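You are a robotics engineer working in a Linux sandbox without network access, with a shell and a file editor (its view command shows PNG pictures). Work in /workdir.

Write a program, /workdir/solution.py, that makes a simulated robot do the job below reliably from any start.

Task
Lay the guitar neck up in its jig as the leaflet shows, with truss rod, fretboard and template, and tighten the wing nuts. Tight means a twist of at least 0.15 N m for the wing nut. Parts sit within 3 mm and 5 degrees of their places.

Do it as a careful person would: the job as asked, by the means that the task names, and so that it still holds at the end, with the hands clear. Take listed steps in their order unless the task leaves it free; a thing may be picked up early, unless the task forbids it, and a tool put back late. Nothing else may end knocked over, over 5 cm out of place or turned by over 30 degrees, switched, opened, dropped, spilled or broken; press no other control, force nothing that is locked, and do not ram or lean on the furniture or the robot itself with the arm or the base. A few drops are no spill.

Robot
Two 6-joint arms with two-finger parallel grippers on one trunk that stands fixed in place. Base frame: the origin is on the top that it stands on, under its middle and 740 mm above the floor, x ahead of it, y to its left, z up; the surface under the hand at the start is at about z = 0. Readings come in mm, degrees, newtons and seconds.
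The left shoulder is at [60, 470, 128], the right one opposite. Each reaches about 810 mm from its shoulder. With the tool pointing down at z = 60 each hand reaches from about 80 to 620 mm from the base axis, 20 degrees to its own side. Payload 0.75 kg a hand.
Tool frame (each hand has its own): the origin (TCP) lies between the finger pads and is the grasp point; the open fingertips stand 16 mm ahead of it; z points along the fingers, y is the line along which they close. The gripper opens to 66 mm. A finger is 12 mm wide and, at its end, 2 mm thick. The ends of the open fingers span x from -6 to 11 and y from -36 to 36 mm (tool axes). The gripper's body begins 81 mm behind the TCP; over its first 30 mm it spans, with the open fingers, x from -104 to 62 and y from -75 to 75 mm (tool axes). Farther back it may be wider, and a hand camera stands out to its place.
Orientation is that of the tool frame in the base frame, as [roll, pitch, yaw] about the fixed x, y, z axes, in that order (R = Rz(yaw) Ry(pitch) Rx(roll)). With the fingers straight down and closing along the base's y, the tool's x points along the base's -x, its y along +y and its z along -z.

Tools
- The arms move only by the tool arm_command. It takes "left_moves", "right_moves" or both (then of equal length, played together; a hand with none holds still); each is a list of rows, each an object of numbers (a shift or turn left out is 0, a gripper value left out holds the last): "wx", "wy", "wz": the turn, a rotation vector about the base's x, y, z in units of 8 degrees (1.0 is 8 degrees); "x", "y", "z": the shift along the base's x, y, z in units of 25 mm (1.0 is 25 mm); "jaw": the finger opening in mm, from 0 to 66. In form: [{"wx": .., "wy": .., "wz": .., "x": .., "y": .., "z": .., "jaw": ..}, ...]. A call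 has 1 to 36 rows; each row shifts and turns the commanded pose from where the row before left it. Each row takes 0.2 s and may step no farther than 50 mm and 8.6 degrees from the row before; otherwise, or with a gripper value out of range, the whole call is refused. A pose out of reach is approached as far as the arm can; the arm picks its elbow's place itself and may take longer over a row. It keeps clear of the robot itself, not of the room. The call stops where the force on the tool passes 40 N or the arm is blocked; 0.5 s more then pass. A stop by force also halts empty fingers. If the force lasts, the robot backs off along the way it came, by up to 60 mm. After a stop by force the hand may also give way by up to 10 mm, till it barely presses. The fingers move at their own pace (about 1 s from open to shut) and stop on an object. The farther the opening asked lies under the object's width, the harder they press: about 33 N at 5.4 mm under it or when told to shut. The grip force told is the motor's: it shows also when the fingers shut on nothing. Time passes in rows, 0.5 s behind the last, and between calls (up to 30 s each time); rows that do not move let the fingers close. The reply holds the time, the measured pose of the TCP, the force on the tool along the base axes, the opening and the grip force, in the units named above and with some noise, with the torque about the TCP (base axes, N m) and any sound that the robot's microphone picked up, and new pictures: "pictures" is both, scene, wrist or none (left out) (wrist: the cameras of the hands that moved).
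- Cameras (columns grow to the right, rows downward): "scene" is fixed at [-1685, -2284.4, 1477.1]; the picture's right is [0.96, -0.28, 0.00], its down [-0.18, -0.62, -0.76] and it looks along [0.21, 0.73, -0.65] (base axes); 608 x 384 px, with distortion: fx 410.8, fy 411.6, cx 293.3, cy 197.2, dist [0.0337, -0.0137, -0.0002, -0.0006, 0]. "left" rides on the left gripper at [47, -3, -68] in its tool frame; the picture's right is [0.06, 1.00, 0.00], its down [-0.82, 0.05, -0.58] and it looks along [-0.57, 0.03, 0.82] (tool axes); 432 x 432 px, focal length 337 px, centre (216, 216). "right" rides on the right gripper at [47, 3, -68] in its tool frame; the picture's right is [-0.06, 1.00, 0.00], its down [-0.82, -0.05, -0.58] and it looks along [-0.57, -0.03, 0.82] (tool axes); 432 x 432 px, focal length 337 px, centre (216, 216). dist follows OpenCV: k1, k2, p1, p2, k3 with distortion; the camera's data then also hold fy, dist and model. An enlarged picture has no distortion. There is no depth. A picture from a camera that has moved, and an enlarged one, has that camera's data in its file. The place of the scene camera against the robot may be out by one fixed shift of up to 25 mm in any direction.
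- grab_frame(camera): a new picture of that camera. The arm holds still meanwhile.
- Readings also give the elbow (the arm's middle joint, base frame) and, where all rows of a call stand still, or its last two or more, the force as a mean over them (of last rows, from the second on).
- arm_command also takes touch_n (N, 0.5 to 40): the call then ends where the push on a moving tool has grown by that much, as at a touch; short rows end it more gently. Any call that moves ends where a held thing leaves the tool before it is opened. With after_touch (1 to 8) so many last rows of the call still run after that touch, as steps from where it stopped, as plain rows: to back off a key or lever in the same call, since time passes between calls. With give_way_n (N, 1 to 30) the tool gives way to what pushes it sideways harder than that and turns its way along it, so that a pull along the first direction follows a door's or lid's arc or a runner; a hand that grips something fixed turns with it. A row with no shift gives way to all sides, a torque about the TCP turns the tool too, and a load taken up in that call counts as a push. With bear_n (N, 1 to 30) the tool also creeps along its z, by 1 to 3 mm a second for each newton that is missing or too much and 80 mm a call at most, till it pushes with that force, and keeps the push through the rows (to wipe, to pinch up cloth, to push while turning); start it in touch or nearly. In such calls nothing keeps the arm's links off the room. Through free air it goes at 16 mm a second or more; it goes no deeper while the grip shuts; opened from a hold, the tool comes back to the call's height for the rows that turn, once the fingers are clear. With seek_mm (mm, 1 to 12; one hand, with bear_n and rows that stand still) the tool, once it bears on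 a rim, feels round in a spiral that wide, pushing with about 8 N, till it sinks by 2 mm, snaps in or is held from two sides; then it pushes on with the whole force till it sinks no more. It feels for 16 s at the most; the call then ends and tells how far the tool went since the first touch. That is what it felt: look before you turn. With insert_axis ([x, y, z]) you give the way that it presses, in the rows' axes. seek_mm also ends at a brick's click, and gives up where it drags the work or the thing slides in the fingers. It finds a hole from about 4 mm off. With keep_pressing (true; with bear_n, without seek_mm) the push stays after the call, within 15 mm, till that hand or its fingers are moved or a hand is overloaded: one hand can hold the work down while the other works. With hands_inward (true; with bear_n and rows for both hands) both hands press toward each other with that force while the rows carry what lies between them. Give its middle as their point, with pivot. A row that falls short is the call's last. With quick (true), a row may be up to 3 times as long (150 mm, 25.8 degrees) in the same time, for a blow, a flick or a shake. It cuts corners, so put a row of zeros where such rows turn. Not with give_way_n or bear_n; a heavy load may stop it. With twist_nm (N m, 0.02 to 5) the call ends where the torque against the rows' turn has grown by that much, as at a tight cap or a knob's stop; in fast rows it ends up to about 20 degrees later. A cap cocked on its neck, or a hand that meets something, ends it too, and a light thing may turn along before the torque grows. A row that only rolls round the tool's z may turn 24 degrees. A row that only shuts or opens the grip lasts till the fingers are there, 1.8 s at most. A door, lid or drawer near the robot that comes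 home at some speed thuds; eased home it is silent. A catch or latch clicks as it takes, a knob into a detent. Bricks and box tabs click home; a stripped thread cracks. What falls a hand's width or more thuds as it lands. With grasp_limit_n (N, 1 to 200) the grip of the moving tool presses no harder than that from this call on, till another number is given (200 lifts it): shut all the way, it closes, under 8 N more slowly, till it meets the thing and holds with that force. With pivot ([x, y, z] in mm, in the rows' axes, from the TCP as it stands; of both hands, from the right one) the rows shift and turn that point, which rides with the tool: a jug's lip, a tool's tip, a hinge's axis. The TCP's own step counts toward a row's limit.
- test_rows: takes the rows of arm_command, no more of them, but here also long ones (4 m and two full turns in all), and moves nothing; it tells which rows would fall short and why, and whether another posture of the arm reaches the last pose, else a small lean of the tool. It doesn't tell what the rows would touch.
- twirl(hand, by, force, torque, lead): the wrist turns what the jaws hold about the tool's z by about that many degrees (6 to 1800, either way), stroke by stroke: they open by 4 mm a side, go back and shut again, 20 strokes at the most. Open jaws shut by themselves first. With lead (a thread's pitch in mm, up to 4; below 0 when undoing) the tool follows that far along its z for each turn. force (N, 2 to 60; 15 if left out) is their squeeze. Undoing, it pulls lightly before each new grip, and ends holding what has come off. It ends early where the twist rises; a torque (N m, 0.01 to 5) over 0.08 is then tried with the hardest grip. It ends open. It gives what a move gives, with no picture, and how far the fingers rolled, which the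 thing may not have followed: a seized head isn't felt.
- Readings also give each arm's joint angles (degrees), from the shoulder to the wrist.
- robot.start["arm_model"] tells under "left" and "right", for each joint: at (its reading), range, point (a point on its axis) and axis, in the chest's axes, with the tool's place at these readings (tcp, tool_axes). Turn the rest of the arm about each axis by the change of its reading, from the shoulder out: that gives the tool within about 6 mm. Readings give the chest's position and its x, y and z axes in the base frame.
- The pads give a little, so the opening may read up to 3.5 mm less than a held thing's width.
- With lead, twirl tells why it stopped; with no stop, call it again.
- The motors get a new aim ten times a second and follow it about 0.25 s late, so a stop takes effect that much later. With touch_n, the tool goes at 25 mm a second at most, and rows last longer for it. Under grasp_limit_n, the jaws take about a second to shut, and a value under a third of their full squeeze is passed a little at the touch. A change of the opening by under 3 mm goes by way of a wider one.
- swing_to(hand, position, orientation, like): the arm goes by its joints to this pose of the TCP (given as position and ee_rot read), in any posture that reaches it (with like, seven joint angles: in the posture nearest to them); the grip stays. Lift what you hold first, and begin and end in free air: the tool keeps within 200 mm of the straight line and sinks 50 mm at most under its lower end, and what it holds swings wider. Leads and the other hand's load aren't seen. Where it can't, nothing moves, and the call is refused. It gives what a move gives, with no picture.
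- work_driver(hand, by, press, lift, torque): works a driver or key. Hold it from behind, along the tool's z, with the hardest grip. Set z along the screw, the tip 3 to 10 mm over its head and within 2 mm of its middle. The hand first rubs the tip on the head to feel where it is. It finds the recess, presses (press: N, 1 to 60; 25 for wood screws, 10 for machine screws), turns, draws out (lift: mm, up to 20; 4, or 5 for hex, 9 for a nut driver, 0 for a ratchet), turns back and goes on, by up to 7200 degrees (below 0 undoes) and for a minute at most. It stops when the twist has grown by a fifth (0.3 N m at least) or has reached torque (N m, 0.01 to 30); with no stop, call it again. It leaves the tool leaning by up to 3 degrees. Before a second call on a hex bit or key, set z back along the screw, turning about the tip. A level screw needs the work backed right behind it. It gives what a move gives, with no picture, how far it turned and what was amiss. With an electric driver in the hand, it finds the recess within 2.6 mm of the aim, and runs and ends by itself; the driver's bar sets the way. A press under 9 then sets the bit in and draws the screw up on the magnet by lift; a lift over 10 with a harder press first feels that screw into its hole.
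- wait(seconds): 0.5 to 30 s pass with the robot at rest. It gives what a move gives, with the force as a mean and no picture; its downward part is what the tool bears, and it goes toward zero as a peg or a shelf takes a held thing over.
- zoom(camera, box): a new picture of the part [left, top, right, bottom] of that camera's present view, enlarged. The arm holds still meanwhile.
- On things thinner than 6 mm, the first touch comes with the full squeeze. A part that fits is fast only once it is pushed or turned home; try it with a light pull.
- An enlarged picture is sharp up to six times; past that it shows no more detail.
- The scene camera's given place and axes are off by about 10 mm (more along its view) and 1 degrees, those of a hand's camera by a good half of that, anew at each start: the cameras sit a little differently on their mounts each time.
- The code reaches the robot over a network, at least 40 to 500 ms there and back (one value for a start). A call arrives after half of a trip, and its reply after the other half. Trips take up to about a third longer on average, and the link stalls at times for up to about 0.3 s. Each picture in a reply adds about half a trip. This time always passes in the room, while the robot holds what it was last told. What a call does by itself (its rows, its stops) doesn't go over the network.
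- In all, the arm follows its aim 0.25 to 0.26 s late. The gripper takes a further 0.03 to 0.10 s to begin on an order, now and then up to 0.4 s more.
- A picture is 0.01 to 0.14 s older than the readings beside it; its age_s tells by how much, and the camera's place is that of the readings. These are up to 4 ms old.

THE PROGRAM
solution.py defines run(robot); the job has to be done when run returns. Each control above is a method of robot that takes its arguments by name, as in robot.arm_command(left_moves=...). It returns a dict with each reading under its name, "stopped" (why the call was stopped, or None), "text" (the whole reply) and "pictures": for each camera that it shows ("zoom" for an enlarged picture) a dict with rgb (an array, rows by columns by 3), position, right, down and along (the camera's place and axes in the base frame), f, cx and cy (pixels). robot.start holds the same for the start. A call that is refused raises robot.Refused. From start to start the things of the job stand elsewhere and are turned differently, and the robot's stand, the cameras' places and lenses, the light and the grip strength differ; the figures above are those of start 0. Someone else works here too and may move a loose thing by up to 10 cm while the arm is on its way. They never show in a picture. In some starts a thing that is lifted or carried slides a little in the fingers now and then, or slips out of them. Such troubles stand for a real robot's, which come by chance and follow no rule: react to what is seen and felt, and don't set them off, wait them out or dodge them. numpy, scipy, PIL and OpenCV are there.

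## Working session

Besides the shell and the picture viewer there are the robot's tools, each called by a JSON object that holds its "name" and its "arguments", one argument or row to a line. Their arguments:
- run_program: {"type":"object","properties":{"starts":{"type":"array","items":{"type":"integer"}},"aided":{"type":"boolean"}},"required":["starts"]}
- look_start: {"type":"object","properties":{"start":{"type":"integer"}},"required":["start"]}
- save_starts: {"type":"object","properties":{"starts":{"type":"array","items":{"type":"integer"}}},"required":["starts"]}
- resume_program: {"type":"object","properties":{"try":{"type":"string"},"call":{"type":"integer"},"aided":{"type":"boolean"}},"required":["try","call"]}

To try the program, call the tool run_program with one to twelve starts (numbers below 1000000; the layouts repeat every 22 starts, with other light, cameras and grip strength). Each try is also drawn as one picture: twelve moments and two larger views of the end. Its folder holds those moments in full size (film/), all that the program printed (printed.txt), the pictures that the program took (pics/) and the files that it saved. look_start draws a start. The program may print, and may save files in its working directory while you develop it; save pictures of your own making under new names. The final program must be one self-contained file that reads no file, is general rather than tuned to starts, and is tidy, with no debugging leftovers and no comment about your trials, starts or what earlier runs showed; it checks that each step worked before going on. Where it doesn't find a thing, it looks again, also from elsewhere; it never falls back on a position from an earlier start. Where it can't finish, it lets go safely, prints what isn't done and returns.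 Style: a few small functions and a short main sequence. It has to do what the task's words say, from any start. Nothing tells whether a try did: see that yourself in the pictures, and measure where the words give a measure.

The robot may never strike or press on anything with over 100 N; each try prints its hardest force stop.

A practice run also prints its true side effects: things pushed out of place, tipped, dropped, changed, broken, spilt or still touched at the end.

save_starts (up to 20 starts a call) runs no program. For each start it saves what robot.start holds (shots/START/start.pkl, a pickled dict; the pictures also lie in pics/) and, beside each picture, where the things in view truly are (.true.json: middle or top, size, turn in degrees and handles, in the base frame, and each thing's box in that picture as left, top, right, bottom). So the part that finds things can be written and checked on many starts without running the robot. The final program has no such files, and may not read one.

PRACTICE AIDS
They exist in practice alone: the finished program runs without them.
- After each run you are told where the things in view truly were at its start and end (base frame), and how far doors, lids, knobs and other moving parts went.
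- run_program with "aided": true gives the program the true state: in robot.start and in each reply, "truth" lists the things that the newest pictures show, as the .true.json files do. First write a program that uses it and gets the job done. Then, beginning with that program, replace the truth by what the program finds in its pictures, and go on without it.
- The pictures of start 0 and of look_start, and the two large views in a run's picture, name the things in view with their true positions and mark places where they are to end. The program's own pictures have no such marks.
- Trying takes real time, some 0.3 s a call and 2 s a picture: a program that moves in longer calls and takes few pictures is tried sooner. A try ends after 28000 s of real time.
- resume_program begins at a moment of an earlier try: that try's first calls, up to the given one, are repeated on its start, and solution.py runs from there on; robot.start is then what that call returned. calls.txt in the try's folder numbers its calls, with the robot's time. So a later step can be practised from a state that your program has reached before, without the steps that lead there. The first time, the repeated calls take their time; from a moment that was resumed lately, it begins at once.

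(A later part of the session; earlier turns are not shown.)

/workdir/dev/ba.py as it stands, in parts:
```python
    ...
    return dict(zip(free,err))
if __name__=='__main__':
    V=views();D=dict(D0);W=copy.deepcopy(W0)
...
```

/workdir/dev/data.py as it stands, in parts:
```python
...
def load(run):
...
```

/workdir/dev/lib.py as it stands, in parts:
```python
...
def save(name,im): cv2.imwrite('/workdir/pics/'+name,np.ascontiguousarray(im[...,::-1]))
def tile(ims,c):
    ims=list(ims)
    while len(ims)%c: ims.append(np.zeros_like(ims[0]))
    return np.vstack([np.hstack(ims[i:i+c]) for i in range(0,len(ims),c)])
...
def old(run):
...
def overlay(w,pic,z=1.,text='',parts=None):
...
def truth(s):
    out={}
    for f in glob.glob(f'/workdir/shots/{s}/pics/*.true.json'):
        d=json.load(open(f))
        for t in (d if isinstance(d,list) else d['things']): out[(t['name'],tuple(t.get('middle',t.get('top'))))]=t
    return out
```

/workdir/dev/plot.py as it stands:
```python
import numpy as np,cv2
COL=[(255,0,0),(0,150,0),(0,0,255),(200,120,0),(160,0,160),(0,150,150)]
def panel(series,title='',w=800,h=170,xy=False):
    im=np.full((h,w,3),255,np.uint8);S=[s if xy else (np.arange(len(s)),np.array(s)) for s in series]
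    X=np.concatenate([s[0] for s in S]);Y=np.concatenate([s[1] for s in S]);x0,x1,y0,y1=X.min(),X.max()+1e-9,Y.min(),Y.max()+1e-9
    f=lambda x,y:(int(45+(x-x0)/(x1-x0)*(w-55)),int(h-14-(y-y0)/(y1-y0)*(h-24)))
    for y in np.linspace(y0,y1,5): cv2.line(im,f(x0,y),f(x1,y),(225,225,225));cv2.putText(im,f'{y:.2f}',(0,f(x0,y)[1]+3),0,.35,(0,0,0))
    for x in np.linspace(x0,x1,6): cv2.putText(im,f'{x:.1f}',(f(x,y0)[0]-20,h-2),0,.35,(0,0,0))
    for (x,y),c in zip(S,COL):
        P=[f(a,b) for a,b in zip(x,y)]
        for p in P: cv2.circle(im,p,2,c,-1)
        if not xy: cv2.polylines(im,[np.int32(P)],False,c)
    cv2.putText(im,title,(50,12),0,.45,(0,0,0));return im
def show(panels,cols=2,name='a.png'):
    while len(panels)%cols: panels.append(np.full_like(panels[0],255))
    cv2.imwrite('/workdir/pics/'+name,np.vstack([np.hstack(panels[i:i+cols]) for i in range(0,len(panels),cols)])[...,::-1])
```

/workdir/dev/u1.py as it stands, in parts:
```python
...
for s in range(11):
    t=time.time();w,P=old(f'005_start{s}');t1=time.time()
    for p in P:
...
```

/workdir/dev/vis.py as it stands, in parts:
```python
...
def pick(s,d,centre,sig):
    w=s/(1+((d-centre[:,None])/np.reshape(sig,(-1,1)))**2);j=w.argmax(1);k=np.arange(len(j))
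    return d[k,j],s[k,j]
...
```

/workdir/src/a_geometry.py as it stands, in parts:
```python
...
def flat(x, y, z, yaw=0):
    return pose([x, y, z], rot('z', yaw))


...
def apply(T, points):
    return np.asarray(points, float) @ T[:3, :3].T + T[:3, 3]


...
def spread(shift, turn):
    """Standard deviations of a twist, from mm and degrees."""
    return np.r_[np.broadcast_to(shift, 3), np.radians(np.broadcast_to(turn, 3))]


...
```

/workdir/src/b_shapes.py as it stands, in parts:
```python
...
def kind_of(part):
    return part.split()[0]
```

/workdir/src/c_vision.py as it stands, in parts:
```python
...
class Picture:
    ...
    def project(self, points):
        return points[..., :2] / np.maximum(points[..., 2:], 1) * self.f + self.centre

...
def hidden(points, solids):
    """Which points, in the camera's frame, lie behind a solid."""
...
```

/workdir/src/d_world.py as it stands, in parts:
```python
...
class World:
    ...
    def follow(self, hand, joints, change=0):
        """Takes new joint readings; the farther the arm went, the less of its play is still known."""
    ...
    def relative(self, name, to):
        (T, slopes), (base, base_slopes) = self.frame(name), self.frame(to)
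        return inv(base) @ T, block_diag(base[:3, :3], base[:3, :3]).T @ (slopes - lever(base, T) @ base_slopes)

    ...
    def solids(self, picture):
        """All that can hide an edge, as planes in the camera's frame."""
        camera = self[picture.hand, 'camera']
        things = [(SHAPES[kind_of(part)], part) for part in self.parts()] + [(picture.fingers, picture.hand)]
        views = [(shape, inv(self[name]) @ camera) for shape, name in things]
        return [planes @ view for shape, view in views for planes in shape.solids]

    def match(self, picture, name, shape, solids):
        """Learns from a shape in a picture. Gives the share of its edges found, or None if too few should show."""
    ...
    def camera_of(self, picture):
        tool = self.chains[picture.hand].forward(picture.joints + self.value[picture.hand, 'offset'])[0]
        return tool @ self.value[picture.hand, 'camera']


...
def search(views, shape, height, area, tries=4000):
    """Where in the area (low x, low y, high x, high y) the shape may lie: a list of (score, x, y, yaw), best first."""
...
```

```bash
cd /workdir/dev && sed -i "s/tuple(t.get('middle',t.get('top')))/tuple(t['centre'])/" lib.py && cat > u2.py <<'EOF'
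from lib import *
from multiprocessing import Pool
NM=dict(neck='routed neck blank',rod='truss rod',board='drilled fretboard',template='peghead template',bar='clamp bar',block='pin block',nut='wing nut')
H=dict(neck=0,rod=12,board=12,template=12,bar=0,block=0,nut=0)
def one(s):
    w,P=old(f'005_start{s}');out=[f'== {s}']
    for p in P: w.follow(p.hand,p.joints);w.match(p,p.hand,p.fingers,[])
    P=P[2:]
    f=search([(p,w.camera_of(p)) for p in P],SHAPES['jig'],0,(150,-400,600,400))
    w.put('jig',flat(f[0][1],f[0][2],0,f[0][3]),spread([20,20,.01],[.01,.01,3]))
    for p in P: w.see(p)
    tr=truth(s)
    for k in NM:
        views=[(p,w.camera_of(p)) for p in P];t=time.time()
        f=search(views,SHAPES[k],H[k],(60,-560,700,680));t=time.time()-t
        n=dict(bar=2,nut=4).get(k,1);pick=[]
        for c in f:
            if all(norm(np.subtract(c[1:3],d[1:3]))>20 for d in pick): pick.append(c)
        for i,c in enumerate(pick[:n]): w.put(f'{k} {i}',flat(c[1],c[2],H[k],c[3]),spread([6,6,.2],[.1,.1,4 if k!='nut' else 15]))
        if k=='neck':
            for p in P: w.see(p)
        T=[(v['centre'][:2],v['yaw']) for (nm,_),v in tr.items() if nm==NM[k]]
        out.append(f'{k} {t:.1f}s '+' '.join(f'{c[0]:.2f}:{c[1]:.0f},{c[2]:.0f},{c[3]:.0f}' for c in pick[:n+2])+f' TRUE {T}')
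    for p in P: w.see(p)
    for p in P: p.maps={}
    pickle.dump((w,P),open(f'sv{s}.pkl','wb'))
    return '\n'.join(out)
if __name__=='__main__':
    cv2.setNumThreads(1)
    for o in Pool(2).map(one,range(11)): print(o)
EOF
OMP_NUM_THREADS=1 python3 u2.py
```

```text
== 0
neck 1.9s 0.88:236,138,-89 0.47:233,322,91 0.21:262,-335,96 TRUE [([237.0, 136.0], -89.0)]
rod 1.0s 0.93:468,347,-90 0.69:468,421,-91 0.66:468,259,91 TRUE [([473.0, 351.0], -90.0)]
board 1.1s 0.81:531,352,-90 0.11:742,148,-182 0.09:702,22,141 TRUE [([536.0, 351.0], -90.0)]
template 0.9s 0.13:598,57,76 0.10:702,49,-109 0.08:667,157,-166 TRUE [([486.0, -149.0], -90.0)]
bar 0.5s 0.67:506,47,95 0.46:532,49,95 TRUE [([626.0, -204.0], 58.0), ([515.0, 47.0], -86.0)]
block 0.5s 0.87:373,-266,113 0.49:321,224,3 0.47:319,275,-182 TRUE [([378.0, -266.0], -69.0)]
nut 0.3s 0.73:151,-417,122 0.71:342,550,-145 0.68:398,607,91 0.65:186,529,-48 0.62:456,-79,-125 0.46:292,-159,90 TRUE []
== 1
neck 1.5s 0.91:219,78,-93 0.49:227,265,87 0.24:197,-404,87 TRUE [([225.0, 78.0], -92.0)]
rod 0.9s 0.98:465,300,-92 0.86:466,277,88 0.54:471,405,-93 TRUE [([475.0, 302.0], -92.0)]
board 1.0s 0.80:530,299,-93 0.05:671,28,-92 0.05:667,236,130 TRUE [([538.0, 299.0], -92.0)]
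template 0.8s 0.11:338,409,181 0.11:388,396,-13 0.10:705,58,91 TRUE [([497.0, -189.0], -89.0)]
bar 0.4s 0.63:494,-15,-98 0.45:501,-68,88 TRUE [([506.0, -11.0], -96.0), ([513.0, -65.0], -90.0)]
block 0.5s 0.89:385,-303,-96 0.50:316,173,0 0.50:318,267,-0 TRUE [([395.0, -306.0], -97.0)]
nut 0.3s 0.97:137,336,90 0.87:466,-113,-145 0.80:145,-415,124 0.76:319,575,73 0.47:583,4,84 0.46:583,26,106 TRUE []
== 2
neck 1.4s 0.77:226,-75,-89 0.39:221,102,92 0.25:248,-547,93 TRUE [([227.0, -75.0], -87.0)]
rod 1.1s 0.83:457,122,-92 0.81:456,101,88 0.70:455,57,88 TRUE [([459.0, 142.0], -90.0)]
board 1.1s 0.65:519,125,-92 0.40:517,13,-91 0.10:685,11,-97 TRUE [([522.0, 142.0], -90.0)]
template 0.9s 0.39:488,-349,-86 0.14:698,111,72 0.11:352,253,170 TRUE [([495.0, -343.0], -87.0)]
bar 0.4s 0.49:505,-156,-88 0.33:544,-220,-79 TRUE [([514.0, -152.0], -87.0), ([553.0, -213.0], 102.0)]
block 0.6s 0.60:394,269,-65 0.52:356,269,-110 0.44:379,235,-156 TRUE [([366.0, -433.0], -89.0)]
nut 0.3s 0.66:455,-303,-109 0.59:207,391,-83 0.58:258,333,73 0.55:495,-87,118 0.51:488,-412,145 0.42:594,-75,-62 TRUE []
== 3
neck 1.4s 0.87:171,-32,-95 0.45:189,154,85 0.40:191,182,85 TRUE [([174.0, -31.0], -95.0)]
rod 1.0s 0.96:470,229,-92 0.86:468,204,87 0.77:466,147,88 TRUE [([474.0, 230.0], -93.0)]
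board 1.4s 0.16:698,97,-93 0.12:687,162,-138 0.10:731,83,159 TRUE [([537.0, 226.0], -93.0)]
template 0.9s 0.17:691,126,76 0.16:692,73,-93 0.10:655,146,125 TRUE [([554.0, -281.0], -76.0)]
bar 0.4s 0.60:503,-57,85 0.38:473,-54,-90 TRUE [([510.0, -55.0], -93.0), ([514.0, -125.0], 78.0)]
block 0.6s 0.56:319,-238,183 0.53:321,216,178 0.48:345,-253,115 TRUE [([320.0, -359.0], -87.0)]
nut 0.3s 0.79:178,490,-86 0.64:281,445,-174 0.55:567,-348,136 0.44:591,76,-78 0.43:195,-187,118 0.40:510,411,91 TRUE []
== 4
neck 1.6s 0.94:192,-26,-90 0.51:192,160,90 0.26:183,-508,88 TRUE [([189.0, -27.0], -90.0)]
rod 1.1s 0.98:418,136,-89 0.86:420,114,91 TRUE [([418.0, 136.0], -89.0)]
board 1.2s 0.74:483,138,-89 0.43:484,79,-89 0.09:634,6,-99 TRUE [([481.0, 137.0], -89.0)]
template 1.0s 0.12:346,-144,-11 0.12:671,126,-131 0.12:297,-127,177 TRUE [([459.0, -271.0], -84.0)]
bar 0.5s 0.84:570,-351,169 0.81:459,-138,88 TRUE [([460.0, -140.0], -92.0), ([574.0, -353.0], -11.0)]
block 0.6s 0.58:302,282,-113 0.58:280,270,1 0.55:276,24,-178 TRUE [([275.0, -469.0], -92.0)]
nut 0.4s 0.96:75,197,85 0.94:338,440,-43 0.91:304,385,-108 0.64:442,-290,133 0.62:430,-197,57 0.51:464,-337,117 TRUE []
== 5
neck 1.2s 0.94:188,-45,-78 0.54:147,136,102 0.26:286,-513,101 TRUE [([192.0, -41.0], -77.0)]
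rod 0.8s 0.88:460,234,-89 0.86:461,213,91 0.51:465,76,93 TRUE [([467.0, 241.0], -88.0)]
board 0.9s 0.77:523,239,-89 0.12:727,50,162 0.10:736,76,-170 TRUE [([530.0, 243.0], -88.0)]
template 0.8s 0.11:598,-72,77 0.11:689,30,-84 0.10:703,-68,-104 TRUE [([550.0, -289.0], -105.0)]
bar 0.4s 0.83:503,-130,-98 0.82:496,-69,-88 0.39:525,-135,68 0.26:490,-103,47 TRUE [([504.0, -66.0], -89.0), ([511.0, -127.0], -99.0)]
block 0.5s 0.54:401,210,-6 0.50:323,215,-178 0.46:320,256,180 TRUE [([390.0, -351.0], -84.0)]
nut 0.3s 0.56:243,416,-106 0.49:119,280,-157 0.43:153,268,-71 0.41:203,42,-62 0.41:172,185,90 0.39:163,219,114 TRUE []
== 6
neck 1.2s 0.91:182,-4,-98 0.65:187,34,-98 0.50:205,180,82 TRUE [([182.0, -6.0], -97.0)]
rod 1.0s 0.97:458,316,-90 0.84:457,290,90 0.76:456,251,90 TRUE [([455.0, 321.0], -89.0)]
board 1.3s 0.83:520,317,-90 0.12:698,152,-97 0.09:619,27,52 TRUE [([518.0, 322.0], -89.0)]
template 1.0s 0.63:496,-151,-116 0.20:520,-105,66 0.12:348,74,168 TRUE [([498.0, -146.0], -114.0)]
bar 0.5s 0.83:504,31,-94 0.81:515,-20,95 0.56:481,34,89 TRUE [([505.0, 34.0], -94.0), ([520.0, -16.0], -84.0)]
block 0.6s 0.92:349,-255,115 0.58:405,-141,6 0.48:325,135,-179 TRUE [([353.0, -252.0], -65.0)]
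nut 0.3s 0.96:245,409,76 0.94:252,479,131 0.86:278,610,-107 0.59:475,-119,-93 0.55:504,-74,-149 0.44:223,328,170 TRUE []
== 7
neck 1.4s 0.62:221,146,-93 0.25:193,-325,86 0.23:230,331,87 TRUE [([215.0, 145.0], -93.0)]
rod 0.9s 0.89:472,234,-88 0.86:473,214,92 TRUE [([468.0, 236.0], -88.0)]
board 0.8s 0.63:535,238,-88 0.06:738,-43,155 0.06:718,51,92 TRUE [([531.0, 238.0], -88.0)]
template 0.7s 0.12:354,-25,176 0.12:402,-40,-9 0.09:715,-121,-169 TRUE [([560.0, -280.0], -69.0)]
bar 0.4s 0.71:520,-68,91 0.68:510,-114,92 0.43:495,-71,-84 TRUE [([517.0, -70.0], -87.0), ([510.0, -116.0], -89.0)]
block 0.5s 0.91:238,-299,-116 0.64:412,-235,3 0.52:416,286,-176 TRUE [([233.0, -302.0], -115.0)]
nut 0.3s 0.81:320,474,38 0.65:299,529,-36 0.59:363,536,-156 0.52:582,-339,-28 0.50:522,14,127 0.49:542,412,-0 TRUE []
== 8
neck 1.0s 0.94:172,-16,95 0.58:177,-82,95 0.48:188,-203,-85 TRUE [([171.0, -18.0], 94.0)]
rod 0.9s 0.96:458,128,-87 0.84:459,107,93 TRUE [([461.0, 125.0], -88.0)]
board 0.9s 0.79:522,132,-88 0.13:607,-205,82 0.11:688,-184,-128 TRUE [([524.0, 127.0], -88.0)]
template 0.8s 0.57:572,-343,-104 0.24:615,122,-104 0.12:393,246,-11 TRUE [([568.0, -348.0], -106.0)]
bar 0.4s 0.83:507,-157,88 0.81:513,-210,91 0.29:507,-183,-50 TRUE [([508.0, -162.0], -93.0), ([513.0, -215.0], -90.0)]
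block 0.5s 0.59:346,284,-112 0.54:383,277,132 0.52:406,120,177 TRUE [([334.0, -463.0], -80.0)]
nut 0.3s 0.82:327,407,-107 0.67:379,453,-184 0.64:549,-399,126 0.50:549,-364,146 0.38:597,28,-97 0.31:324,325,-3 TRUE []
== 9
neck 1.0s 0.90:149,-4,96 0.47:169,-189,-84 0.38:175,-252,-84 TRUE [([151.0, -5.0], 96.0)]
rod 0.9s 0.96:471,150,-94 0.85:470,124,86 0.59:463,-0,88 TRUE [([474.0, 150.0], -93.0)]
board 0.8s 0.41:528,32,-94 0.10:685,-24,-98 0.10:666,-261,49 TRUE [([536.0, 146.0], -93.0)]
template 0.7s 0.65:552,-387,-113 0.21:574,-346,70 0.12:394,242,-15 TRUE [([555.0, -386.0], -115.0)]
bar 0.4s 0.78:502,-195,-84 0.76:502,-119,87 TRUE [([507.0, -117.0], -92.0), ([507.0, -194.0], -84.0)]
block 0.5s 0.60:349,283,65 0.52:324,194,-4 0.50:328,267,-2 TRUE [([340.0, -484.0], -63.0)]
nut 0.3s 0.83:303,413,-161 0.73:343,457,37 0.60:530,-366,92 0.41:179,22,-94 0.35:591,-25,-98 0.35:213,-284,109 TRUE [([357.0, 337.0], 167.0), ([481.0, 437.0], -60.0), ([301.0, 410.0], -162.0), ([341.0, 455.0], 33.0)]
== 10
neck 1.2s 0.90:234,-41,-91 0.46:237,144,89 0.20:249,-514,95 TRUE [([236.0, -42.0], -91.0)]
rod 0.9s 0.98:461,128,-84 0.86:464,105,95 0.74:468,53,96 TRUE [([465.0, 126.0], -85.0)]
board 1.0s 0.77:526,133,-85 0.10:699,-16,-92 0.09:729,61,87 TRUE [([528.0, 130.0], -85.0)]
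template 0.8s 0.52:494,-361,-90 0.12:396,-134,4 0.11:342,265,172 TRUE [([493.0, -363.0], -89.0)]
bar 0.4s 0.76:491,-179,-131 0.66:605,-343,175 0.43:608,-320,-185 TRUE [([495.0, -181.0], -130.0), ([611.0, -349.0], 174.0)]
block 0.5s 0.61:344,282,-113 0.59:382,281,-68 0.48:372,245,-155 TRUE [([298.0, -468.0], -73.0)]
nut 0.3s 0.83:159,346,89 0.73:108,292,32 0.64:472,-284,86 0.54:472,-375,-71 0.54:460,-326,87 0.35:244,292,-175 TRUE []
```

```bash
cd /workdir/dev && cat > u3.py <<'EOF'
from lib import *
from plot import *
D={};ims=[]
for s in range(11):
    w,P=pickle.load(open(f'sv{s}.pkl','rb'))
    for k,p in enumerate(P):
        sh=w.see(p);sol=w.solids(p)
        for n,v in sh.items():
            if not v or v<.7 or kind_of(n)=='nut': continue
            S=SHAPES[kind_of(n)].spots;S=S[S[:,4]>0];X=apply(w.relative(n,(p.hand,'camera'))[0],S[:,:3]);u=p.project(X)
            ok=(X[:,2]>30)&(abs(u-216)<210).all(1)&~hidden(X,sol)
            for a,c in zip(u[ok].astype(int),S[ok,3]): D.setdefault((kind_of(n),list(COLOUR)[int(c)]),[]).append([s,*p.colours[a[1],a[0]],*p.rgb[a[1],a[0]]])
        if s in(2,3,7) and k in(0,1,6,7): ims.append(overlay(w,p,.9,f'{s} {k}'))
save('a.png',tile(ims,4))
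ps=[]
for k,v in D.items():
    v=np.array(v);print(k,len(v),np.median(v[:,1:4],0),np.percentile(v[:,1:4],5,0),np.percentile(v[:,1:4],95,0),'sat',(v[:,4:].max(1)>250).mean().round(2))
    ps+=[panel([(v[:,3],v[:,1]),(v[:,3],v[:,2])],str(k),380,250,xy=True)]
show(ps,4,'b.png')
EOF
python3 u3.py
```

```text
('jig', 'wood') 1809 [ 0.2  -0.19  0.04] [ 0.16 -0.22 -0.15] [ 0.22 -0.16  0.18] sat 0.05
('jig', 'red') 691 [ 0.57 -0.07 -0.09] [ 0.43 -0.15 -0.26] [ 0.66 -0.03  0.03] sat 0.11
('neck', 'teal') 939 [-0.2   0.06  0.05] [-0.23  0.05 -0.1 ] [-0.18  0.07  0.15] sat 0.0
('block', 'wood') 490 [ 0.25 -0.29 -0.  ] [ 0.13 -0.34 -0.14] [ 0.27 -0.21  0.14] sat 0.2
('neck', 'maple') 1661 [ 0.13 -0.13  0.28] [ 0.   -0.16  0.18] [ 0.16 -0.08  0.4 ] sat 0.25
('rod', 'blue') 1069 [-0.3   0.54 -0.27] [-0.38  0.48 -0.35] [-0.2   0.58 -0.15] sat 0.0
('board', 'white') 211 [0.04 0.05 0.45] [-0.05  0.01  0.37] [0.06 0.14 0.52] sat 0.33
('board', 'brown') 722 [ 0.21 -0.05 -0.41] [ 0.07 -0.06 -0.54] [0.23 0.03 0.12] sat 0.0
('template', 'red') 55 [ 0.34  0.02 -0.01] [ 0.06 -0.01 -0.2 ] [0.48 0.05 0.28] sat 0.02
('template', 'white') 383 [0.05 0.04 0.39] [ 0.02 -0.01  0.29] [0.07 0.07 0.51] sat 0.39
('bar', 'orange') 1357 [ 0.41 -0.6  -0.06] [ 0.27 -0.69 -0.17] [ 0.47 -0.46  0.01] sat 0.23
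('rod', 'brass') 46 [ 0.1  -0.21  0.22] [ 0.03 -0.39  0.09] [ 0.17 -0.12  0.34] sat 0.7
```

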